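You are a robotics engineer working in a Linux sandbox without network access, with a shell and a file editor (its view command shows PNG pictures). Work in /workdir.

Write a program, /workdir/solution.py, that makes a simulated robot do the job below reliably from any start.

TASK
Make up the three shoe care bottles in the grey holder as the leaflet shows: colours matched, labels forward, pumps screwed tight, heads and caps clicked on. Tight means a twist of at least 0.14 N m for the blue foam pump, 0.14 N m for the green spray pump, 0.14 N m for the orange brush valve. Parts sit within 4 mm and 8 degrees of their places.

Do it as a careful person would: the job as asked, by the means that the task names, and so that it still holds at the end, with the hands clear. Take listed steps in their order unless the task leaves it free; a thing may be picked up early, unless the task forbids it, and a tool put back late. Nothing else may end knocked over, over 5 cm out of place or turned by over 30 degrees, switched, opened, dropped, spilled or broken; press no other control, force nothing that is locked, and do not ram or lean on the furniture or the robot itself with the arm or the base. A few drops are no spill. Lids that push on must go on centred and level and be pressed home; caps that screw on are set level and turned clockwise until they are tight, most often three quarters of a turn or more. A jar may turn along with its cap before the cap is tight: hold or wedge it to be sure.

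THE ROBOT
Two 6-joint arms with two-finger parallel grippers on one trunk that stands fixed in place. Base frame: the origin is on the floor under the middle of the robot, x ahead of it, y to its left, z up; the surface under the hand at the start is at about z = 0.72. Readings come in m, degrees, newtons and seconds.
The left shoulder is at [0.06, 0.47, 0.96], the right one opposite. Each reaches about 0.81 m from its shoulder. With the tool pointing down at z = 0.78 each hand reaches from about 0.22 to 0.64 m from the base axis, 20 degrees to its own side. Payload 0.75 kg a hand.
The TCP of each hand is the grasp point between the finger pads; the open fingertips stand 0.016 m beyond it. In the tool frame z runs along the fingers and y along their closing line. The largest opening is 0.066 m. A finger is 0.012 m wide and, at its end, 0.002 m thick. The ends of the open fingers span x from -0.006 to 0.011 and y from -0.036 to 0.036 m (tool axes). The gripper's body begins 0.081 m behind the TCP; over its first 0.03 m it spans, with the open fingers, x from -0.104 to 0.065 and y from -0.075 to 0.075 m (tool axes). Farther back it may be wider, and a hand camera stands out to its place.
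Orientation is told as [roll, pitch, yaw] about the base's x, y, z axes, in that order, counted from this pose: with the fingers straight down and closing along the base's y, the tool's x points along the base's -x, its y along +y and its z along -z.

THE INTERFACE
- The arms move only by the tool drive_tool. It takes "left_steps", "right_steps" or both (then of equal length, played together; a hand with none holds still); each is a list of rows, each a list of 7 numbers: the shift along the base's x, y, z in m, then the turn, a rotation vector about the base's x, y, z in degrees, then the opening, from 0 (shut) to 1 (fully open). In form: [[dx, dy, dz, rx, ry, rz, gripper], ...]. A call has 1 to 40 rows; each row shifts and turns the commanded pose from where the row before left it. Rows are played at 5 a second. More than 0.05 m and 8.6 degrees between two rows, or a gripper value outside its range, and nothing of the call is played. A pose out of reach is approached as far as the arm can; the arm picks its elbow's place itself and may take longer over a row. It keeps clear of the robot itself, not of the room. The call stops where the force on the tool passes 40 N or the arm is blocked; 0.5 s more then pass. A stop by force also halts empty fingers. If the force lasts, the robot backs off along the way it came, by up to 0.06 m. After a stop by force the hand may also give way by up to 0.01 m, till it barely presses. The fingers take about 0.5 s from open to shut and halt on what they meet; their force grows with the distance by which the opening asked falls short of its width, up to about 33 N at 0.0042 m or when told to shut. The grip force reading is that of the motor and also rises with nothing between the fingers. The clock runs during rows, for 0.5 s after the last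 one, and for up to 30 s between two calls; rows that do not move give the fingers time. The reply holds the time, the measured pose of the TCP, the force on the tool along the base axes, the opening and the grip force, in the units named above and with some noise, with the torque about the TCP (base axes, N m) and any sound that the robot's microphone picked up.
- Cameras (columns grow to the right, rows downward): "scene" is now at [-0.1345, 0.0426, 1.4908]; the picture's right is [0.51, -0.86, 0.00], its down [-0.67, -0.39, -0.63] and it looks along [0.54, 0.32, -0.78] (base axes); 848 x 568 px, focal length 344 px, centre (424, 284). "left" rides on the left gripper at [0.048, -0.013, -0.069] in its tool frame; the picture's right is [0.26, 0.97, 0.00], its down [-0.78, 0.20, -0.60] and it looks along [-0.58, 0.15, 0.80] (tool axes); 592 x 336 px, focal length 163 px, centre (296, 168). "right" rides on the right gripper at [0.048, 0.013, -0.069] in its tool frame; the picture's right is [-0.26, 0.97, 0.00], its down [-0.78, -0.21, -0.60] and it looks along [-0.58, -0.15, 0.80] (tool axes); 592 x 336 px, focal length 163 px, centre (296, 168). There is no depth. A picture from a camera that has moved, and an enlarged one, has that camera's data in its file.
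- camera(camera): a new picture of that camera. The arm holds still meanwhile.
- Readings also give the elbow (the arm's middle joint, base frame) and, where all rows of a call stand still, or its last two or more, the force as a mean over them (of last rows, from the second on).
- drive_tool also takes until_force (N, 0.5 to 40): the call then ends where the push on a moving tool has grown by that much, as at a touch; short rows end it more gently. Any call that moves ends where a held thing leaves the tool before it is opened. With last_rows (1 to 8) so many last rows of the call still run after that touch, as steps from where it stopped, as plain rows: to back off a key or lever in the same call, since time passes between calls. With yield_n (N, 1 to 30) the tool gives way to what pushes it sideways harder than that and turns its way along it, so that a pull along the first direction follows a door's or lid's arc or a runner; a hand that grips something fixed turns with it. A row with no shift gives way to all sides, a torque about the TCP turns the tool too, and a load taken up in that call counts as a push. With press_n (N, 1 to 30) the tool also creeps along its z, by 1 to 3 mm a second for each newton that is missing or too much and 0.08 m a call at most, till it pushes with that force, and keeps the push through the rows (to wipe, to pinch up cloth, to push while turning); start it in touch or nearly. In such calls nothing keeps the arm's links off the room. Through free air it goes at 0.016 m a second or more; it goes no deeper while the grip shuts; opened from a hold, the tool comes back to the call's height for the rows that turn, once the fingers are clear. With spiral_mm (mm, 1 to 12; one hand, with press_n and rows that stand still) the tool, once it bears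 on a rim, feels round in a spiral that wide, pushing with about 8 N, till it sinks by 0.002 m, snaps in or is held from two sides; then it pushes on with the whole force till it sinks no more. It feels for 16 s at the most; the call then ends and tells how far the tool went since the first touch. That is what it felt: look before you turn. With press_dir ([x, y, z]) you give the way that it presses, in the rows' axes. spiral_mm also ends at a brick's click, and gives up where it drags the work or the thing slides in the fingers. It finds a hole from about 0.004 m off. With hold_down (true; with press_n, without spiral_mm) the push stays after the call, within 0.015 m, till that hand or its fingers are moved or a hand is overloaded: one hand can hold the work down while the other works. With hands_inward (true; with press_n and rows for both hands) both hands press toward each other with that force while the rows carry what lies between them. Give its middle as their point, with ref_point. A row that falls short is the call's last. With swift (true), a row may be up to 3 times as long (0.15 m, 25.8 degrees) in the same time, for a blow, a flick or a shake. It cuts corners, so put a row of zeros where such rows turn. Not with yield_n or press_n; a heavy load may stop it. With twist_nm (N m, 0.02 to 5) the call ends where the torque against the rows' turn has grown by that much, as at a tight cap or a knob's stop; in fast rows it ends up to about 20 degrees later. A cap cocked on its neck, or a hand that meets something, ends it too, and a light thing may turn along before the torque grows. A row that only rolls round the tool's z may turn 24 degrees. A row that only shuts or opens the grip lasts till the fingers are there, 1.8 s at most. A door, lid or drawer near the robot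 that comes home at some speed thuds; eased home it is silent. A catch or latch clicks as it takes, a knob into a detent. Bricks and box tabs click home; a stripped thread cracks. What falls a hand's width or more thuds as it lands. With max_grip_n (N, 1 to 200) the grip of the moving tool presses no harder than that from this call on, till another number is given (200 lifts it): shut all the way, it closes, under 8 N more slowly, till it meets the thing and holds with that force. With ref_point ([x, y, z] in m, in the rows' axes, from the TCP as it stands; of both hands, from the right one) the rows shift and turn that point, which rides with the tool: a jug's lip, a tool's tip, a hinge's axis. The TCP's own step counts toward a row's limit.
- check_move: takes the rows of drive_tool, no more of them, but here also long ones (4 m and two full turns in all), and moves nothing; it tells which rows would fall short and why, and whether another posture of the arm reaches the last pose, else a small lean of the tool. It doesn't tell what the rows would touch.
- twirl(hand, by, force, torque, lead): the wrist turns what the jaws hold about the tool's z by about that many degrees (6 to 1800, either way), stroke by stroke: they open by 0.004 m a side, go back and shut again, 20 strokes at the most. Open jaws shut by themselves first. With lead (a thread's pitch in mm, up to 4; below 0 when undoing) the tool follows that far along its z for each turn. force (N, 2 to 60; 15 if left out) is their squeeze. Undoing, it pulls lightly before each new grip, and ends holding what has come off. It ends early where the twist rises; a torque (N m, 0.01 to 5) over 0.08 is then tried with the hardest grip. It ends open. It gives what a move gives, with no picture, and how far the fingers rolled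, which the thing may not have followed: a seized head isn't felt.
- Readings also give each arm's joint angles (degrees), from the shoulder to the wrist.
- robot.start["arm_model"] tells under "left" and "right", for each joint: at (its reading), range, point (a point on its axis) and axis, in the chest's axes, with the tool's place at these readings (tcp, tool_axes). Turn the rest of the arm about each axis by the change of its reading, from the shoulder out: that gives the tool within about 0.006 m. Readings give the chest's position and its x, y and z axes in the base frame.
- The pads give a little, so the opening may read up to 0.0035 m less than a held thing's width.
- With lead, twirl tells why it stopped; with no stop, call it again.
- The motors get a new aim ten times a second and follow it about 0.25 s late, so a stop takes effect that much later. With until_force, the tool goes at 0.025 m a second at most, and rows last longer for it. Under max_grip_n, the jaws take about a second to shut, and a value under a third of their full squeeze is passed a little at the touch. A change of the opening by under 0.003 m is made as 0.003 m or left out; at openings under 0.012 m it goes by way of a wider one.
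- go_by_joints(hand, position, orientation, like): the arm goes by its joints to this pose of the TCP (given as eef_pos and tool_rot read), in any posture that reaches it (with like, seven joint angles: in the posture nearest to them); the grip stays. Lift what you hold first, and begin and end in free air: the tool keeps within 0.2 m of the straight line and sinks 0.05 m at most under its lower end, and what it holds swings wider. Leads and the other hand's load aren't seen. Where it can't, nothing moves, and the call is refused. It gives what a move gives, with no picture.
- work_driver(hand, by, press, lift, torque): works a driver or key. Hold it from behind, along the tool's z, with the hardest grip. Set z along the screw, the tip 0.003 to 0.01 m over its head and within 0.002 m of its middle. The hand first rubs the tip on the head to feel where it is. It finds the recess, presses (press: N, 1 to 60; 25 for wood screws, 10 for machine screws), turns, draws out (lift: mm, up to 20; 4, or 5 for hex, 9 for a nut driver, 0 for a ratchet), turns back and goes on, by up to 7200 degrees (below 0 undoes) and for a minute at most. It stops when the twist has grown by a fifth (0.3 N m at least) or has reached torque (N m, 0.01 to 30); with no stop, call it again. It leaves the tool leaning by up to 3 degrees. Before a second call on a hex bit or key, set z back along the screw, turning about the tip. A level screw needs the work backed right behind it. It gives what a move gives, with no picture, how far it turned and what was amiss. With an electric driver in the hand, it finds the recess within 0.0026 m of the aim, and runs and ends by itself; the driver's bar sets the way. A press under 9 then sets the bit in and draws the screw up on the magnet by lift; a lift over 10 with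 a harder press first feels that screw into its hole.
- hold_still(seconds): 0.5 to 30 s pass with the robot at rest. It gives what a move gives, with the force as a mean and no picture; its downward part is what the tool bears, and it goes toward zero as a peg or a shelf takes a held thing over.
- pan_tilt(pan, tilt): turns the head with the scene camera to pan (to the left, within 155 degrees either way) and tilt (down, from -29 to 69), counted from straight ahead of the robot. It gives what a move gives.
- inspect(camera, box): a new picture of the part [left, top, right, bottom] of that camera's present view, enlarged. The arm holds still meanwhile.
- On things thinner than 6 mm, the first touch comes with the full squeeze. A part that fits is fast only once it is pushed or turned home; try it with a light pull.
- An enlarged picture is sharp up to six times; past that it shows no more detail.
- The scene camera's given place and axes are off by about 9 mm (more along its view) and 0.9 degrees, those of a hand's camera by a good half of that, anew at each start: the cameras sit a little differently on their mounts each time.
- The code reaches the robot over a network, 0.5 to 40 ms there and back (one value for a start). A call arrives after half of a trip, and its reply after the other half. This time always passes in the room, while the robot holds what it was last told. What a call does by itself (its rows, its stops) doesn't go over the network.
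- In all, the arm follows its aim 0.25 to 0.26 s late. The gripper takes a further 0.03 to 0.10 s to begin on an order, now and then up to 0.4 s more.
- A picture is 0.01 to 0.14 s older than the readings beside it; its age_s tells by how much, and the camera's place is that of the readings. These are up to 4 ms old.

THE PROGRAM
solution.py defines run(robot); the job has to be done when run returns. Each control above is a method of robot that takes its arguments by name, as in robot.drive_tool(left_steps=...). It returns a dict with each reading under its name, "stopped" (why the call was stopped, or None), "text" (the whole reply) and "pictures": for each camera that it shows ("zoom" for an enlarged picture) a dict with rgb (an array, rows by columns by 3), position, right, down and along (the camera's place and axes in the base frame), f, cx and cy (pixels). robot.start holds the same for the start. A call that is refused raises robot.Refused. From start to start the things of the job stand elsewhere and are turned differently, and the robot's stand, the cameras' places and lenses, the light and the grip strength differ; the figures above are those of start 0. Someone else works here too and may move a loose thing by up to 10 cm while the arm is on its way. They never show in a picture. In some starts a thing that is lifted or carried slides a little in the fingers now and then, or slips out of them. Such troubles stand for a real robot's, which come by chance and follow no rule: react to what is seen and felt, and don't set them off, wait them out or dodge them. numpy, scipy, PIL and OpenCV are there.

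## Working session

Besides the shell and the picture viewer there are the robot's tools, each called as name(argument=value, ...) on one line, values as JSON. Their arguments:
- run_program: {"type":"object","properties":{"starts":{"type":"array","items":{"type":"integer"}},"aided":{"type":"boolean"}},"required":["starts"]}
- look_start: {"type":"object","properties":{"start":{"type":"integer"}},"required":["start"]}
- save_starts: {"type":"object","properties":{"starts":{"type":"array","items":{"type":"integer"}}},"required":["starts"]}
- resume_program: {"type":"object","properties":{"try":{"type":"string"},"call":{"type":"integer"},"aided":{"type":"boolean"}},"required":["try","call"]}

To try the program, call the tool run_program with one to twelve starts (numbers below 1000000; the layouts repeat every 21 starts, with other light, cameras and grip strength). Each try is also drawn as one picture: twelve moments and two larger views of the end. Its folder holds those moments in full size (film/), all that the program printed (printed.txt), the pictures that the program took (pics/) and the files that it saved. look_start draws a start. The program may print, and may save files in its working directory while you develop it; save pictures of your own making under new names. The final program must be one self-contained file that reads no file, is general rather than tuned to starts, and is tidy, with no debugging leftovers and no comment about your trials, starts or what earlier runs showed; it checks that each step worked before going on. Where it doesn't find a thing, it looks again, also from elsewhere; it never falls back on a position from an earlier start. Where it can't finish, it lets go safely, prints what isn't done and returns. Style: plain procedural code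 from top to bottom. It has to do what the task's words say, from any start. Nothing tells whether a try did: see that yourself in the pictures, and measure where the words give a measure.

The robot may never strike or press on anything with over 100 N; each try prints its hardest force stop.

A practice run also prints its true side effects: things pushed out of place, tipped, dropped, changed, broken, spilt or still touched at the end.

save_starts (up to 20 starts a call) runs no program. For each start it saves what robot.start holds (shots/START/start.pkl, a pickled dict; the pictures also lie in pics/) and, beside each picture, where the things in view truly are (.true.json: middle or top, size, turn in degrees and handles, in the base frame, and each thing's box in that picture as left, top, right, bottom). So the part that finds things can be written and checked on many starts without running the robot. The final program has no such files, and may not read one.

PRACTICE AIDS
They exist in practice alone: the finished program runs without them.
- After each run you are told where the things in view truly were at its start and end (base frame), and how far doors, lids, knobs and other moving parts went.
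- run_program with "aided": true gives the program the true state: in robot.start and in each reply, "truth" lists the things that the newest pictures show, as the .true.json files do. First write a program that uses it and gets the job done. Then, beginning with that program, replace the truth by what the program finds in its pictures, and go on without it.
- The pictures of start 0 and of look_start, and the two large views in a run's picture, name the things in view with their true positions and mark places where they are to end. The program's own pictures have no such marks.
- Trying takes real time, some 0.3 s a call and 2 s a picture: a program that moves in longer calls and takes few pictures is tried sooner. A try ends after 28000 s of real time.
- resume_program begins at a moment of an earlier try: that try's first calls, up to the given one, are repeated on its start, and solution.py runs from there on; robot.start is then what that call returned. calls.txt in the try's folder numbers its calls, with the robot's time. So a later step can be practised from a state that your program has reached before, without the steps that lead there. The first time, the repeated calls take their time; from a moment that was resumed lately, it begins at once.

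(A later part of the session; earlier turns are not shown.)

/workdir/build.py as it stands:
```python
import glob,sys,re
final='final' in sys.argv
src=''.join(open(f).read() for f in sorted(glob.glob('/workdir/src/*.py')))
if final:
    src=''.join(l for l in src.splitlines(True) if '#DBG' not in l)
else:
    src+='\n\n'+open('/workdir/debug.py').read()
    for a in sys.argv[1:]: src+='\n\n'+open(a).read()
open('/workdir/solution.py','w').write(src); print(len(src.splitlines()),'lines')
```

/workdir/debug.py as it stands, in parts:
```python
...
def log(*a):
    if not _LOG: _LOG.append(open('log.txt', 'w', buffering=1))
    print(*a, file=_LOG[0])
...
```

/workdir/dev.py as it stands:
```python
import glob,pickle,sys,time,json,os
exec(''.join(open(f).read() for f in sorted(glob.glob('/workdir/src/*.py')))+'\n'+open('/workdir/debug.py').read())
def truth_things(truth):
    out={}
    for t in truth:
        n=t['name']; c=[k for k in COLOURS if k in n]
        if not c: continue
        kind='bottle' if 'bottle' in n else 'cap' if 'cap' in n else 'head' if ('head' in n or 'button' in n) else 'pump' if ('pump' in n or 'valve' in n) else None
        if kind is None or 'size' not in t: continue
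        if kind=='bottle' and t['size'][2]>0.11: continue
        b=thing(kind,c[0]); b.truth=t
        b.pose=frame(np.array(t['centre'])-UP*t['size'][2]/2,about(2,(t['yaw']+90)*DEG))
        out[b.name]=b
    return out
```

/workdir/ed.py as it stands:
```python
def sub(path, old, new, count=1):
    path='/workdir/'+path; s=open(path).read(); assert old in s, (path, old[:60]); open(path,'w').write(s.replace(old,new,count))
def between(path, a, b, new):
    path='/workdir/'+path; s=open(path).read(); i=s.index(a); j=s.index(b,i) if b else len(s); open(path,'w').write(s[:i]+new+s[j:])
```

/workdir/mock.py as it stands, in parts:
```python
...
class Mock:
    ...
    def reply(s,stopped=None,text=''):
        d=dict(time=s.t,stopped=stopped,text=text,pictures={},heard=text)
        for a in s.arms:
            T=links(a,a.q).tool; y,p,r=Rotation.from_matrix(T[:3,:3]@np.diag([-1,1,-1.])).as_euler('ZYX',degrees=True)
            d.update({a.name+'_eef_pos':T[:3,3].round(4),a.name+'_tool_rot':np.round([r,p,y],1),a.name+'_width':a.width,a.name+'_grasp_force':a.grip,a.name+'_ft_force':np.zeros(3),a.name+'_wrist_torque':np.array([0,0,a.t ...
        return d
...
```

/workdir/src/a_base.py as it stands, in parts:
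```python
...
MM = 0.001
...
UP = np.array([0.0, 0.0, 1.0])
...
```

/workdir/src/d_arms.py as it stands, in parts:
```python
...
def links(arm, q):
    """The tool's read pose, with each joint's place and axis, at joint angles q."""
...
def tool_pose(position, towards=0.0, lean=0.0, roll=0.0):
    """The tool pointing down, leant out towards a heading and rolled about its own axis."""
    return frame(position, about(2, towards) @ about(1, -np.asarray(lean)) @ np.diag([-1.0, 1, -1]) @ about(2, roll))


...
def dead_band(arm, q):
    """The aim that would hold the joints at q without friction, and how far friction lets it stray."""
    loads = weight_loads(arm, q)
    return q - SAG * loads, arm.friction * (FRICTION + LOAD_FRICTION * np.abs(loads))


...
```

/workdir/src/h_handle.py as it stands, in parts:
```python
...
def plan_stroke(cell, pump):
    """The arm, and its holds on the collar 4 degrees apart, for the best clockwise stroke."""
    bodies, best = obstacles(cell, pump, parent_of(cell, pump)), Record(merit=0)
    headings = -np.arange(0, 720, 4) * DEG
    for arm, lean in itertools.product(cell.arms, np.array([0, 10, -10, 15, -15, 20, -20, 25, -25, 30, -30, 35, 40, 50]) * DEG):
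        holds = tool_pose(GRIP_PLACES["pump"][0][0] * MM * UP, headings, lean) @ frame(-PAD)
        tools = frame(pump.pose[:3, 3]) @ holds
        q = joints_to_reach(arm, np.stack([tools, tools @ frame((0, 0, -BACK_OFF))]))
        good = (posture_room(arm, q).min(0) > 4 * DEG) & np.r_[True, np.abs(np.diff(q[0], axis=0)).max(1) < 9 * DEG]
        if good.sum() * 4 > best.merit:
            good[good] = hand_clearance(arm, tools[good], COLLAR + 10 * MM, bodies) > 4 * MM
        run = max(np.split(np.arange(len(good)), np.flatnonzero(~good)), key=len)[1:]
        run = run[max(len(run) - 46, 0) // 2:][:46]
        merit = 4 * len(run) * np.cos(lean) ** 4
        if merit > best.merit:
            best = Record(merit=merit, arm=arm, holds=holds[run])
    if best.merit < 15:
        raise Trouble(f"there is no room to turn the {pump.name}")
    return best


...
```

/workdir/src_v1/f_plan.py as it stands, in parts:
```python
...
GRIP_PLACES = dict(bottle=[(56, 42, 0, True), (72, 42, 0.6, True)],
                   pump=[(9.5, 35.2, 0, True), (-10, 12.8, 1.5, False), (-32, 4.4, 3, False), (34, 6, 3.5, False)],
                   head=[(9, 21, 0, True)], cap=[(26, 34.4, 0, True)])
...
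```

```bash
            for f in np.linspace(0,1,9)[1:] if p else [1]:
                last=a.q; z0=p and p.pose[2,3]; a.q=q0+f*(q1-q0); place_hand(a)
                if p and p.pose[2,3]<z0-1e-5 and p.pose[2,3]<.93:
                    rel=(inverse(s.seat(p))@p.pose)[:3,3]; over=np.hypot(*rel[:2])<.004; rest=0 if p.on else dict(bottle=0,pump=6,head=6,cap=1.4)[p.kind]*MM
                    if over and p.kind in('head','cap') and not p.on and rel[2]<rest and true_tool(a,q0)[2,3]-true_tool(a,q1)[2,3]>4.5*MM: p.on=True; text='snap'; rest=0
                    if carry(p.pose,hull_points(p))[:,2].min()<TABLE_Z-3e-4 or (over and rel[2]<rest-3e-4): a.q=last; place_hand(a); break
            w=row[6]*FULL_OPENING; a.tz=0; g=getattr(a,'turning',None)
            if g is not None:
                g.screw-=twist_between(T0,a.tool)[5]/DEG
                if g.screw>=715:
                    g.screw=715; a.tz=.3; g.on=True
                    if 'twist_nm' in o: stopped='the torque grew'; a.cmd=links(a,a.q).tool; break
                g.pose=s.seat(g)@frame((0,0,6*MM*(1-g.screw/715)))
                if w>a.width+1e-3: a.turning=None
                else: continue
            if p and s.slip(a,p): stopped='left the tool'; a.cmd=links(a,a.q).tool; break
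            if p and w>a.width+1e-3:
                a.load=None; a.grip=0; rel=(inverse(s.seat(p))@p.pose)
                if np.hypot(*rel[:2,3])<.004 and rel[2,3]<.02: p.pose=s.seat(p)@frame((0,0,6*MM*(p.kind=='pump'))); p.on=p.on or p.kind=='bottle'; p.rests=True
                else: p.pose=come_to_rest(p)
            if a.load is None:
                if w<a.width:
                    for b in s.parts:
                        P=carry(inverse(a.tool)@b.pose,b.skin); P=P[(np.abs(P[:,0]-.0032)<.006)&(P[:,2]<.0165)&(P[:,2]>0)&(np.abs(P[:,1])<a.width/2+.001)]
                        if len(P) and np.ptp(P[:,1])>w:
                            w=np.ptp(P[:,1])
                            if b.kind=='pump' and getattr(b,'rests',0): a.turning=b; break
                            a.load=b; a.grip=33; a.in_hand=gripped(b,inverse(a.tool)@b.pose); place_hand(a); break
                a.width=w
            for b in [s.holder,s.rack]+s.parts+s.bench:
                if b is not a.load and b is not getattr(a,'turning',None) and np.linalg.norm(b.pose[:3,3]-a.tool[:3,3])<.6:
                    c=hand_clearance(a,a.tool[None],a.width,[b],0,0)[0]
                    if c<-.5*MM: s.hits[b.name]=min(s.hits.get(b.name,0),round(c/MM,1))
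            s.nudge(a)
        s.t+=.5; return s.reply(stopped,text)
    def slip(s,a,p):
        if 'slip' not in sys.argv or p.pose[2,3]<.76 or s.r.uniform()>.004: return False
        if s.r.uniform()<.6: a.in_hand=motion(np.r_[s.r.normal(size=3)*(3,0,3)*MM,0,s.r.normal()*8*DEG,0],PAD)@a.in_hand; place_hand(a); log('MOCK slide',p.name); return False
        for _ in range(200):
            old=p.pose; p.pose=frame(old[:3,3]+s.r.normal(size=3)*.04,about(2,s.r.uniform(0,7))@about(1,np.pi/2*(s.r.integers(3) if p.kind in('head','cap') else 1 if p.kind=='pump' else 0))); p.pose=come_to_rest(p)
            if p.pose[0,3]>s.holder.pose[0,3]-.2 and clearance(carry(p.pose,p.skin)[None],[b for b in [s.holder,s.rack]+s.parts+s.bench if b is not p],floor=0)[0]>0: break
            p.pose=old
        a.load=None; a.width=0; log('MOCK drop',p.name,p.pose[:3,3],p.pose[:3,2]); return True
    def nudge(s,a):
        if 'nudge' not in sys.argv or a.load or s.r.uniform()>.02: return
        p=min(s.parts,key=lambda p:np.linalg.norm(core(p)-a.tool[:3,3]))
        if not .07<np.linalg.norm(core(p)-a.tool[:3,3])<.16 or getattr(p,'rests',0) or getattr(p,'moved',0) or not flat_on_table(p): return
        for _ in range(200):
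            pose=motion(np.r_[s.r.uniform(-.07,.07,2),0,0,0,s.r.uniform(-1,1)],core(p))@p.pose
            if pose[0,3]>s.holder.pose[0,3]-.19 and clearance(carry(pose,p.skin)[None],[b for b in [s.holder,s.rack,hand_body(a,10)]+s.parts+s.bench if b is not p],floor=0)[0]>.01: p.pose=pose; p.moved=1; log('MOCK nudge',p.name); return
''')
sub('debug.py',"def compare(cell, tag='', only=None):\n","def compare(cell, tag='', only=None):\n    if 'truth' not in cell.robot.start: return {}\n")
E
export OMP_NUM_THREADS=1 OPENBLAS_NUM_THREADS=1; (timeout 570 python3 mock.py - 19 > v/q1.txt 2>&1 &) ; timeout 570 python3 mock.py - 1 > v/q2.txt 2>&1; sleep 1; tail -20 v/q1.txt v/q2.txt
```

```text
tail: option used in invalid context -- 2
```

```bash
cd /workdir
sleep 20; tail -n 20 v/q1.txt; tail -n 20 v/q2.txt; grep -E "TROUBLE|PLAN|SEATED|END|screwed" v/m1/log.txt | cut -c1-150
```

```text
Setback: the blue pump did not screw down tight.
Setback: the blue pump did not screw down tight.
Setback: the blue pump did not screw down tight.
Setback: the blue pump did not screw down tight.
Setback: the blue pump did not screw down tight.
Setback: the blue pump did not screw down tight.
Setback: the blue pump did not screw down tight.
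Setback: the blue pump did not screw down tight.
Not done: blue pump, green pump, orange pump, blue head, green head, orange head, blue cap, green cap, orange cap.
lay 19 cpu 80 robot 486 hits {'blue pump': np.float64(-5.4)} on ['bB', 'gB', 'oB']
Setback: the blue pump did not screw down tight.
Setback: the blue pump did not screw down tight.
Setback: the blue pump did not screw down tight.
Setback: the blue pump did not screw down tight.
Setback: the blue pump did not screw down tight.
Setback: the blue pump did not screw down tight.
Setback: the blue pump did not screw down tight.
Setback: the blue pump did not screw down tight.
Not done: blue pump, green pump, orange pump, blue head, green head, orange head, blue cap, green cap, orange cap.
lay 1 cpu 122 robot 678 hits {'blue pump': np.float64(-6.0)} on ['bB', 'gB', 'oB']
PLAN green pump left cost 6.5 relay pinch w 4.4 lean 38 39 t 44.4000000000001
PLAN orange pump right cost 4.9 relay  w 35.2 lean 21 20 t 104.20000000000078
PLAN blue bottle left cost 0.2 final  w 42.0 lean 20 20 t 189.6999999999979
SEATED blue bottle True 0.93 0.38 0.0 0.95
PLAN green bottle left cost 1.0 final  w 42.0 lean 30 30 t 249.29999999999498
SEATED green bottle True 0.99 0.17 -0.2 0.4
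PLAN orange bottle left cost 2.7 relay  w 42.0 lean 10 10 t 306.39999999999264
PLAN orange bottle right cost 0.1 final  w 42.0 lean 10 10 t 356.59999999999076
SEATED orange bottle True 0.97 0.34 -0.1 0.52
PLAN blue pump right cost 4.6 final  w 35.2 lean 30 90 t 414.5999999999886
SEATED blue pump True 0.97 0.08 5.8 0.29
screwed True 5.1
TROUBLE the blue pump did not screw down tight
screwed True 5.0
TROUBLE the blue pump did not screw down tight
screwed True 5.1
TROUBLE the blue pump did not screw down tight
screwed True 5.1
TROUBLE the blue pump did not screw down tight
screwed True 5.1
TROUBLE the blue pump did not screw down tight
screwed True 5.1
TROUBLE the blue pump did not screw down tight
screwed True 5.2
TROUBLE the blue pump did not screw down tight
screwed True 5.2
TROUBLE the blue pump did not screw down tight
END ['blue pump', 'green pump', 'orange pump', 'blue head', 'green head', 'orange head', 'blue cap', 'green cap', 'orange cap'] 678.1000000000181
```

```bash
cd /workdir; grep -n -A14 -m1 "STROKE" v/m1/log.txt | cut -c1-170
```

```text
412:STROKE left 152 143
413-  #309  490.6 l 37 [475.9 42.7 906.1] w45.2 g 0 F [0 0 0] T [0 0 0]  
414-      err [0.02 -0.01 0.01 -0.08 -0 0.07] way [-1 1 -1 1 1 -1] [-0.1 -0 -0] [1.11 0.96 0.86 0.98 0.97 0.91]
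415-FIT 74 l[-0.9 1 -1.3 0.1 0 0.1] s[0 0 0.1 -0 0 -0] Ho:273/327 bB:51/53 gB:141/162 oB:108/113 bP:112/118 bH:36/36 gH:36/36
416-  #312  493.5 l 11 [486.9 48.2 841.9] w45.2 g 0 F [0 0 0] T [0 0 0]  
417-      err [-0 -0.03 0.07 0.03 -0.06 -0.11] way [1 1 1 1 -1 -1] [0 0.1 -0.1] [1.12 0.96 0.86 0.99 0.97 0.91]
418-  #313  494.8 l  4 [486.9 48.2 841.9] w23.1 g 33 F [0 0 0] T [0 0 0] {'max_grip_n': 28} 
419-stroke 0 0.0 False False 23.1
420-  #314  496.1 l  4 [486.9 48.2 841.9] w45.2 g 0 F [0 0 0] T [0 0 0]  
421-  #315  498.8 l 11 [476.9 42.9 906.1] w45.2 g 0 F [0 0 0] T [0 0 0]  
422-      err [-0 0 -0.03 0.02 0.03 -0.03] way [-1 -1 -1 -1 1 1] [0.1 0 0.2] [1.12 0.96 0.86 0.99 0.97 0.91]
423-FIT 75 l[-0 0.1 -0 0 -0.1 -0] s[0 0 0.1 -0 0 -0] Ho:284/351 bB:52/52 gB:112/124 oB:111/113 bP:155/155 bH:32/32 gH:34/34
424-screwed True 5.1
425-TROUBLE the blue pump did not screw down tight
426-  #318  506.9 l 37 [302.4 493.6 1025.2] w45.2 g 0 F [0 0 0] T [0 0 0]  
```

```bash
cd /workdir; python3 - <<'E'
from ed import *
sub('mock.py',"                    for b in s.parts:\n                        P=carry","                    for b in sorted(s.parts,key=lambda b:('cap','head','pump','bottle').index(b.kind)):\n                        P=carry")
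E
export OMP_NUM_THREADS=1 OPENBLAS_NUM_THREADS=1; (timeout 570 python3 mock.py - 19 > v/q1.txt 2>&1 &) ; timeout 570 python3 mock.py - 1 > v/q2.txt 2>&1; sleep 1; tail -n 20 v/q1.txt; tail -n 20 v/q2.txt; grep -E "TROUBLE|PLAN|SEATED|END|screwed" v/m1/log.txt | cut -c1-150
```

```text
All three bottles are made up.
lay 19 cpu 155 robot 1186 hits {'blue bottle': np.float64(-5.1), 'green bottle': np.float64(-5.6), 'orange bottle': np.float64(-5.3)} on ['bB', 'gB', 'oB', 'bP', 'gP', 'oP', 'bH', 'gH', 'oH', 'bC', 'gC', 'oC']
All three bottles are made up.
lay 1 cpu 183 robot 1307 hits {'blue bottle': np.float64(-6.2), 'green bottle': np.float64(-5.9), 'orange bottle': np.float64(-7.0), 'orange pump': np.float64(-7.0)} on ['bB', 'gB', 'oB', 'bP', 'gP', 'oP', 'bH', 'gH', 'oH', 'bC', 'gC', 'oC']
PLAN green pump left cost 6.5 relay pinch w 4.4 lean 38 39 t 44.4000000000001
PLAN orange pump right cost 4.9 relay  w 35.2 lean 21 20 t 104.20000000000078
PLAN blue bottle left cost 0.2 final  w 42.0 lean 20 20 t 189.6999999999979
SEATED blue bottle True 0.93 0.38 0.0 0.95
PLAN green bottle left cost 1.0 final  w 42.0 lean 30 30 t 249.29999999999498
SEATED green bottle True 0.99 0.17 -0.2 0.4
PLAN orange bottle left cost 2.7 relay  w 42.0 lean 10 10 t 306.39999999999264
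PLAN orange bottle right cost 0.1 final  w 42.0 lean 10 10 t 356.59999999999076
SEATED orange bottle True 0.97 0.34 -0.1 0.52
PLAN blue pump right cost 4.6 final  w 35.2 lean 30 90 t 414.5999999999886
SEATED blue pump True 0.97 0.08 5.8 0.29
screwed True -0.4
PLAN green pump left cost 1.0 final  w 35.2 lean 30 60 t 595.6000000000007
SEATED green pump True 1.0 0.08 5.7 0.3
screwed True -0.6
PLAN orange pump right cost 0.9 final  w 35.2 lean 30 60 t 770.1000000000342
SEATED orange pump True 0.88 0.16 5.6 0.27
screwed True -0.9
PLAN blue head right cost 1.4 final  w 20.6 lean 30 30 t 962.0000000000705
SEATED blue head True 1.0 0.12 -0.1 0.14
PLAN green head right cost 1.0 final  w 20.6 lean 20 20 t 1020.1000000000819
SEATED green head True 1.0 0.08 -0.2 0.02
PLAN orange head right cost 1.0 final  w 20.6 lean 0 0 t 1070.70000000009
SEATED orange head True 1.0 0.06 0.1 0.02
PLAN blue cap left cost 0.6 final  w 34.4 lean 30 30 t 1137.2000000001005
SEATED blue cap True 1.0 0.14 -0.4 0.35
PLAN green cap right cost 0.6 final  w 34.4 lean 20 20 t 1191.3000000001075
SEATED green cap True 1.0 0.17 -0.2 0.24
PLAN orange cap right cost 0.2 final  w 34.4 lean 10 10 t 1247.9000000001151
SEATED orange cap True 0.99 0.11 -0.4 0.1
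END [] 1306.3000000001232
```

```bash
cd /workdir; python3 - <<'E'
from ed import *
sub('mock.py',"if c<-.5*MM: s.hits[b.name]=min(s.hits.get(b.name,0),round(c/MM,1))","if c<-.5*MM: s.hits[b.name]=min(s.hits.get(b.name,0),float(round(c/MM,1))); log('MOCK hit',b.name,round(c/MM,1),a.name,a.width)")
E
export OMP_NUM_THREADS=1 OPENBLAS_NUM_THREADS=1; (timeout 570 python3 mock.py - 19 > v/q1.txt 2>&1 &) ; timeout 570 python3 mock.py - 1 > v/q2.txt 2>&1;  grep -B3 -A2 "MOCK hit" v/m1/log.txt | cut -c1-150 | head -70
```

```text
  #330  565.5 l 39 [486 46.7 836] w35.2 g 0 F [0 0 0] T [0 0 0.3] {'twist_nm': 0.2} the torque grew
stroke 124 716.0 True False 35.2
  #331  566.8 l  4 [484.5 48.1 830.7] w45.2 g 0 F [0 0 0] T [0 0 0]  
MOCK hit blue bottle -3.1 left 0.045200000000000004
MOCK hit blue bottle -4.0 left 0.045200000000000004
MOCK hit blue bottle -4.3 left 0.045200000000000004
MOCK hit blue bottle -4.3 left 0.045200000000000004
MOCK hit blue bottle -4.5 left 0.045200000000000004
MOCK hit blue bottle -4.5 left 0.045200000000000004
MOCK hit blue bottle -4.3 left 0.045200000000000004
MOCK hit blue bottle -4.9 left 0.045200000000000004
MOCK hit blue bottle -3.7 left 0.045200000000000004
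MOCK hit blue bottle -4.6 left 0.045200000000000004
MOCK hit blue bottle -3.4 left 0.045200000000000004
MOCK hit blue bottle -2.8 left 0.045200000000000004
MOCK hit blue bottle -3.9 left 0.045200000000000004
MOCK hit blue bottle -5.4 left 0.045200000000000004
MOCK hit blue bottle -5.8 left 0.045200000000000004
MOCK hit blue bottle -6.2 left 0.045200000000000004
MOCK hit blue bottle -6.2 left 0.045200000000000004
MOCK hit blue bottle -6.2 left 0.045200000000000004
MOCK hit blue bottle -6.2 left 0.045200000000000004
  #332  571.3 l 20 [482.4 52.4 820.8] w45.2 g 0 F [0 0 0] T [0 0 0]  
      err [0.45 -2 6.95 -1.28 -6.21 -0.27] way [-1 1 -1 1 1 -1] [-4.4 4.1 -16.3] [1.12 0.96 0.86 0.99 0.97 0.91]
MOCK hit blue bottle -2.2 left 0.045200000000000004
MOCK hit blue bottle -2.2 left 0.045200000000000004
MOCK hit blue bottle -2.2 left 0.045200000000000004
MOCK hit blue bottle -1.5 left 0.045200000000000004
  #333  572.6 l  4 [482.4 50.2 824] w45.2 g 0 F [0 0 0] T [0 0 0]  
      err [0.29 -1.69 5.72 -1.25 -5.89 0.05] way [0 -1 -1 1 0 0] [-3.9 1.2 -12.5] [1.12 0.96 0.86 0.99 0.97 0.91]
MOCK hit blue bottle -2.7 left 0.045200000000000004
MOCK hit blue bottle -2.8 left 0.045200000000000004
MOCK hit blue bottle -2.8 left 0.045200000000000004
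MOCK hit blue bottle -2.0 left 0.045200000000000004
  #334  573.9 l  4 [482.2 50.8 823.6] w45.2 g 0 F [0 0 0] T [0 0 0]  
      err [0.32 -1.27 5.04 -1.36 -5.59 0.2] way [0 -1 -1 1 0 0] [-3.9 1.2 -12.7] [1.12 0.96 0.86 0.99 0.97 0.91]
MOCK hit blue bottle -1.4 left 0.045200000000000004
MOCK hit blue bottle -1.5 left 0.045200000000000004
MOCK hit blue bottle -1.5 left 0.045200000000000004
MOCK hit blue bottle -1.8 left 0.045200000000000004
  #335  575.2 l  4 [481.5 52 822.6] w45.2 g 0 F [0 0 0] T [0 0 0]  
      err [0.33 -0.92 4.64 -1.43 -5.35 0.41] way [0 -1 0 1 0 0] [-4.3 1.6 -13.6] [1.12 0.96 0.86 0.99 0.97 0.91]
MOCK hit blue bottle -3.7 left 0.045200000000000004
MOCK hit blue bottle -3.7 left 0.045200000000000004
MOCK hit blue bottle -3.7 left 0.045200000000000004
MOCK hit blue bottle -2.8 left 0.045200000000000004
  #336  576.5 l  4 [481.7 52 822.7] w45.2 g 0 F [0 0 0] T [0 0 0]  
      err [0.33 -0.69 4.16 -1.52 -5.2 0.69] way [0 -1 -1 1 0 0] [-3.9 1.2 -12.8] [1.12 0.96 0.86 0.99 0.97 0.91]
MOCK hit blue bottle -5.9 left 0.03655443500190579
  #337  577.8 l  4 [481.7 52 822.7] w36.6 g 0 F [0 0 0] T [0 0 0.3] {'max_grip_n': 28} 
  #338  579.1 l  4 [482.5 52.3 820.3] w36.6 g 0 F [0 0 0] T [0 0 0]  
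--
wring [0 0 0.3 0.3]
stroke 16 732.0 True True 36.6
  #342  583.7 l  4 [482.7 47.8 825.2] w45.2 g 0 F [0 0 0] T [0 0 0]  
MOCK hit blue bottle -0.6 left 0.045200000000000004
  #343  586.4 l 11 [467.3 52.5 873.5] w45.2 g 0 F [0 0 0] T [0 0 0]  
      err [0.6 -1.68 6.12 -1.76 -5.35 0.36] way [-1 -1 -1 -1 1 1] [-4.6 4.4 -15.8] [1.12 0.96 0.86 0.99 0.97 0.91]
--
  #420  741.9 r 33 [483.6 -27.4 835.9] w35.2 g 0 F [0 0 0] T [0 0 0.3] {'twist_nm': 0.2} the torque grew
stroke 96 716.0 True False 35.2
  #421  743.2 r  4 [482.8 -28.4 832.9] w45.2 g 0 F [0 0 0] T [0 0 0]  
MOCK hit green bottle -5.9 right 0.045200000000000004
MOCK hit green bottle -5.8 right 0.045200000000000004
MOCK hit green bottle -5.9 right 0.045200000000000004
MOCK hit green bottle -5.8 right 0.045200000000000004
MOCK hit green bottle -3.0 right 0.045200000000000004
MOCK hit green bottle -2.8 right 0.045200000000000004
MOCK hit green bottle -3.5 right 0.045200000000000004
MOCK hit green bottle -2.8 right 0.045200000000000004
```

```bash
cd /workdir; grep -n -A22 -m1 "GRIP 0" runs/021_start19/log.txt | cut -c1-200; grep -h -B3 -A8 "passed its limit" runs/0*/log.txt | cut -c1-170 | head -60
```

```text
19:GRIP 0 0.0338 27.8
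20-  #654  933.9 r 34 [485.9 -9.6 834.6] w33.8 g 28.1 F [1.4 3.6 2.4] T [-0.21 0.15 -0.08] {'twist_nm': 0.2} stopped in row 30 (right hand): the torque grew by the amount asked; the commanded pose is 
21-S 132 yaw -171.0 z 0.803 b -92.0 0 lag [0.5 4 -8.2 -0.9 8 11.6] pos [-0.3 0.2 -2.8] F [1.4 3.6 2.4] Tz -0.08 t5 -0.01 stopped in row 30 (right hand): the torque grew by the amount asked; the comman
22-reached 116
23-  #656  935.5 r  4 [484.5 -9.6 831.6] w44.7 g 0.1 F [2.2 3.2 -0.8] T [-0.02 0.02 -0.05]  
24-S 116 yaw -171.0 z 0.803 b -92.0 0 lag [0.6 4 -8.7 -1.3 8.4 11.9] pos [-1.8 0.2 -5.8] F [2.2 3.2 -0.8] Tz -0.05 t5 0.04 open
25-  #658  939.8 r 19 [486.8 -12.7 837.4] w44.7 g 0.0 F [-3.6 -2.9 -1.1] T [0.05 -0.05 0.01]  
26-      err [0.07 -0.22 0.3 -0.47 0.23 -0.65] way [-1 1 -1 1 1 -1] [-0.9 -1.7 0.1] [1.43 0.95 0.5 0.52 1.5 1.33]
27-  #659  941.1 r  4 [489.1 -10.4 834] w44.7 g 0.0 F [2.6 1.7 -0.6] T [0.01 0.02 0.01]  
28-      err [-0.08 0.7 -0.7 0.12 0.01 0.14] way [-1 1 -1 1 1 -1] [1.3 0.6 -3.4] [1.43 0.95 0.5 0.53 1.5 1.32]
29-  #660  942.5 r  4 [488 -11.4 835.8] w44.7 g 0.1 F [-2.4 -2.5 -0.1] T [0.05 -0.01 0.01]  
30-      err [-0.02 0.21 -0.1 -0.01 0.04 0.06] way [0 -1 0 0 1 0] [0 -0.2 -1.6] [1.43 0.94 0.5 0.53 1.5 1.32]
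31-  #661  944.0 r  4 [487.7 -11.5 837.5] w33.6 g 28.0 F [-3.2 -3.3 0.1] T [-0.01 -0.03 0.05] {'max_grip_n': 200} 
32-GRIP 1 0.0336 28.0
33-  #662  945.0 r 34 [486.9 -11.5 838.4] w33.6 g 27.5 F [-3.3 -3.1 -0.7] T [0.07 0 -0.01] {'twist_nm': 0.2} stopped in row 3 (right hand): the torque grew by the amount asked; the commanded pose is n
34-S 132 yaw -173.0 z 0.804 b -90.0 0 lag [12.2 0.5 -0.5 -38.6 0.1 146.1] pos [-0.9 -0.6 1] F [-3.3 -3.1 -0.7] Tz -0.01 t5 0.00 stopped in row 3 (right hand): the torque grew by the amount asked; the 
35-reached 4
36-  #664  946.8 r  4 [487.2 -11.8 838.3] w44.5 g 0.1 F [-0.8 -0.4 0.1] T [0.03 0 -0.04]  
37-S 4 yaw -173.0 z 0.803 b -90.0 0 lag [12.2 0.6 -0.6 -38.5 0.2 146.2] pos [-0.6 -0.9 0.8] F [-0.8 -0.4 0.1] Tz -0.04 t5 0.03 open
38-  #666  949.4 r 10 [494.1 -28.6 881.3] w44.5 g 0.2 F [0 0.7 0.2] T [-0.04 0.03 0]  
39-      err [-0.25 0.36 0.13 0.35 -0.24 -0.65] way [-1 -1 -1 -1 1 1] [1.1 -1.1 -4] [1.43 1.03 0.55 0.53 1.5 1.32]
40-FIT 74 r[0.1 -0.1 -0 0 -0 0]  Ho:36/39 bB:23/23 gB:35/35 oB:23/23 bP:30/44 gP:44/56 bH:25/46 oC:61/61
41-TRUTH screwed gP[0.5 -0.2 -0.1] true[0 0 83] yaw-173.0 tilt0 mine tilt0.2
look lost ['blue cap']
   194.5 l 29 [411.8 121.2 819.7] w52.6 g 0.0 F [ 0.8  3.4 22.5] T [ 0.45 -0.45  0.14]  
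   197.6 l 13 [379.9  76.4 816.3] w54.6 g 5.4 F [ 6.7  4.3 35.8] T [-1.02 -0.66  0.21]  
   198.6 l  5 [372.4  73.5 818.2] w53.0 g 0.1 F [ 0.8 -0.9  0.5] T [-0.02  0.01 -0.03]  stopped in row 3 (left hand): the force on the tool passed its limit at 42 N (the 
   200.3 l  6 [407.3 173.7 783.5] w53.0 g 0.1 F [-0.8  1.7  0.5] T [-0.06  0.02 -0.01]   stops so far: 1, the hardest at 42 N
   201.6 l  4 [408.6 167.3 789.4] w53.0 g 0.1 F [ 0.   0.6 -1.2] T [0.02 0.01 0.01]   stops so far: 1, the hardest at 42 N
   202.9 l  4 [408.5 167.7 789.4] w53.0 g 0.2 F [-1.1  0.6  1.7] T [-0.03  0.01  0.03]   stops so far: 1, the hardest at 42 N
   204.3 l  4 [408.6 167.5 789.5] w53.0 g 0.0 F [-0.4  1.  -0.9] T [-0.02 -0.03  0.01]   stops so far: 1, the hardest at 42 N
at grip [ 0.9 -0.3  1.4  0.  -0.3 -0.3]
   207.6 l  4 [409.  165.9 789.8] w0.0 g 7.6 F [ 0.3 -0.2 -0.3] T [ 0.   -0.04  0.01] {'max_grip_n': 20}  stops so far: 1, the hardest at 42 N
in hand [-0.  -3.   1.8  0.6 -0.2 -0.3]
   209.9 l  9 [410.8 164.1 831.5] w0.0 g 7.5 F [-1.4  0.5 -0.8] T [-0.04  0.02  0.03]   stops so far: 1, the hardest at 42 N
--
  #809 1124.2 r  4 [476.8 50.4 856.6] w19.3 g 27.6 F [-3.8 -8.7 29.9] T [0.34 -0.13 0.05]  
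PUSH 16 [0.6 -12.46 -3.14] 9.25 F [-3.8 -8.7 29.9] None
TRUTH push bH[1.7 0.2 -4.4] true[1 63 134] yaw-83.0 tilt103 mine tilt9.2 bP[0.1 -0.4 -0.3] true[1 77 83] yaw-164.0 tilt2 mine tilt0.1
  #811 1126.1 r  4 [476.2 49.7 857.1] w19.5 g 27.7 F [-1.8 -2 4.3] T [0.05 -0.01 0.01]  stopped in row 4 (right hand): the force on the tool passed its limit at 40 N (the
PUSH 20 [-0.39 -14.27 -3.25] 12.5 F [-1.8 -2 4.3] stopped in row 4 (right hand): the force on the tool passed its limit at 40 N (the readings are from after the stop); th
TRUTH push bH[1.1 0.1 -4.6] true[1 61 134] yaw-89.0 tilt100 mine tilt12.4 bP[0.1 0.6 -0.3] true[1 76 83] yaw-164.0 tilt1 mine tilt0.1
FIT 87 l[0.1 -0.1 0 -0 -0 -0] r[-0.8 0.4 0.3 0.1 0.1 -0]  Ho:28/30 bB:48/48 gB:27/28 oB:4/15 bP:142/146 gP:61/88 oP:7/12 bH:26/70 bH[0.3 0 2.9 0.1 0 -0]
  refit blue head -18 0.37 [0 0 0 0 0 0] -4 0.51 [0.5 1 0.9 2.1 -11.4 2.9] 4 0.64 [1.3 0.3 0.7 7.6 -14.5 -10.4]
  #815 1128.2 r  4 [475.5 50.1 857.5] w19.5 g 28.3 F [-0.8 -0.3 1.3] T [-0.02 -0.01 -0.01]   stops so far: 1, the hardest at 40 N
  #816 1129.5 r  4 [476.7 49.3 858.6] w28.6 g 0.6 F [1.3 1.2 1.5] T [-0.07 -0.01 -0.08]   stops so far: 1, the hardest at 40 N
  #817 1132.2 r 11 [420.1 42.7 885.7] w28.6 g 0.0 F [-1.1 -1.1 0.4] T [0.02 0 0]   stops so far: 1, the hardest at 40 N
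      err [-0.15 0.23 -0.07 0.44 -0.14 0.1] way [1 -1 1 1 1 1] [0.7 -0.9 -3.2] [1.09 1.03 0.83 1.55 1.67 1.54]
FIT 88 l[0.2 0.1 0.1 0 0 0] r[-0.6 1 -0 0 0 0]  Ho:25/30 bB:51/51 gB:29/29 oB:3/19 bP:189/193 gP:84/85 oP:7/12 bH:0/120 bP[-0.2 -1.1 0 0.1 -0.1 0]
```

```bash
cd /workdir; df -h . | tail -1; du -sh runs v; ls -la v/m1/*.pkl | head -3; ls runs/015_start19/pics | wc -l; du -sh runs/015_start19/pics; python3 - <<'E'
from ed import *
sub('mock.py',"stopped='the torque grew'; a.cmd=links(a,a.q).tool","stopped='the torque grew'; a.cmd=links(a,dead_band(a,a.q)[0]).tool")
sub('mock.py',"stopped='left the tool'; a.cmd=links(a,a.q).tool","stopped='left the tool'; a.cmd=links(a,dead_band(a,a.q)[0]).tool")
sub('src/h_handle.py','holds = tool_pose(GRIP_PLACES["pump"][0][0] * MM * UP, headings, lean)','holds = tool_pose(11 * MM * UP, headings, lean)')
E
rm -f v/m*/*.pkl
export OMP_NUM_THREADS=1 OPENBLAS_NUM_THREADS=1; (timeout 570 python3 mock.py - 6 nudge > v/q1.txt 2>&1 &) ; timeout 570 python3 mock.py - 9 slip > v/q2.txt 2>&1; sleep 1; tail -n 20 v/q1.txt; tail -n 20 v/q2.txt; grep -E "TROUBLE|PLAN|END|MOCK" v/m9/log.txt | cut -c1-150
```

```text
/dev/vda        252G  4.2G   77G   6% /
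968M	runs
218M	v
-rw-r--r-- 1 agent agent 1663298 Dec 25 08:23 v/m1/cp108.pkl
-rw-r--r-- 1 agent agent 1661312 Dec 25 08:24 v/m1/cp125.pkl
-rw-r--r-- 1 agent agent 1663298 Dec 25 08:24 v/m1/cp146.pkl
210
41M	runs/015_start19/pics
Looking for the green pump again.
Looking for the blue cap again.
Setback: the green bottle is not where it was.
Looking for the green bottle again.
Looking for the orange bottle again.
Looking for the blue pump again.
All three bottles are made up.
lay 6 cpu 208 robot 1478 hits {} on ['bB', 'gB', 'oB', 'bP', 'gP', 'oP', 'bH', 'gH', 'oH', 'bC', 'gC', 'oC']
Setback: the blue pump slipped out of the fingers.
Looking for the blue pump again.
Setback: the blue head slipped out of the fingers.
Looking for the blue head again.
Setback: the green cap slipped out of the fingers.
Looking for the green cap again.
Setback: there is no way to take the green cap.
Setback: there is no way to take the green cap.
Setback: there is no way to take the green cap.
Setback: there is no way to take the green cap.
Setback: there is no way to take the green cap.
Setback: there is no way to take the green cap.
Setback: there is no way to take the green cap.
Setback: there is no way to take the green cap.
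Not done: green cap.
lay 9 cpu 222 robot 1305 hits {} on ['bB', 'gB', 'oB', 'bP', 'gP', 'oP', 'bH', 'gH', 'oH', 'bC', 'oC']
PLAN blue bottle left cost 0.2 final  w 42.0 lean 20 20 t 40.80000000000005
PLAN green bottle left cost 1.1 final  w 42.0 lean 30 30 t 95.30000000000062
PLAN orange bottle right cost 1.1 final  w 42.0 lean 50 50 t 158.9999999999995
PLAN blue pump right cost 2.5 final  w 35.2 lean 14 80 t 216.99999999999662
MOCK drop blue pump [0.49 0.12 0.74] [-0.9 0.45 0]
TROUBLE the blue pump slipped out of the fingers
PLAN green pump right cost 8.9 relay  w 12.8 lean 18 18 t 267.79999999999404
PLAN green pump right cost 0.9 final  w 35.2 lean 40 50 t 323.2999999999919
PLAN orange pump right cost 3.4 final  w 35.2 lean 30 60 t 501.4999999999843
PLAN blue pump left cost 2.9 final  w 35.2 lean 36 70 t 749.0000000000265
PLAN blue head right cost 4.4 relay  w 20.6 lean 0 0 t 921.4000000000601
MOCK drop blue head [0.5 -0.16 0.72] [0 0 1]
TROUBLE the blue head slipped out of the fingers
PLAN green head right cost 1.3 final  w 20.6 lean 20 20 t 948.1000000000654
PLAN orange head left cost 1.6 final  w 20.6 lean 40 40 t 1000.1000000000755
MOCK slide orange head
PLAN blue head right cost 4.9 relay  w 20.6 lean 0 0 t 1055.9000000000854
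PLAN blue head right cost 1.3 final  w 20.6 lean 30 30 t 1112.5000000000946
PLAN blue cap left cost 0.3 final  w 34.4 lean 20 20 t 1166.300000000103
PLAN green cap right cost 0.3 final  w 34.4 lean 20 20 t 1218.10000000011
MOCK drop green cap [0.47 -0.17 0.76] [-0 -0 -1]
TROUBLE the green cap slipped out of the fingers
PLAN orange cap right cost 0.2 final  w 34.4 lean 10 10 t 1245.600000000114
TROUBLE there is no way to take the green cap
TROUBLE there is no way to take the green cap
TROUBLE there is no way to take the green cap
TROUBLE there is no way to take the green cap
TROUBLE there is no way to take the green cap
TROUBLE there is no way to take the green cap
TROUBLE there is no way to take the green cap
TROUBLE there is no way to take the green cap
END ['green cap'] 1300.5000000001212
```

```bash
cd /workdir; python3 build.py
```

```text
2269 lines
```

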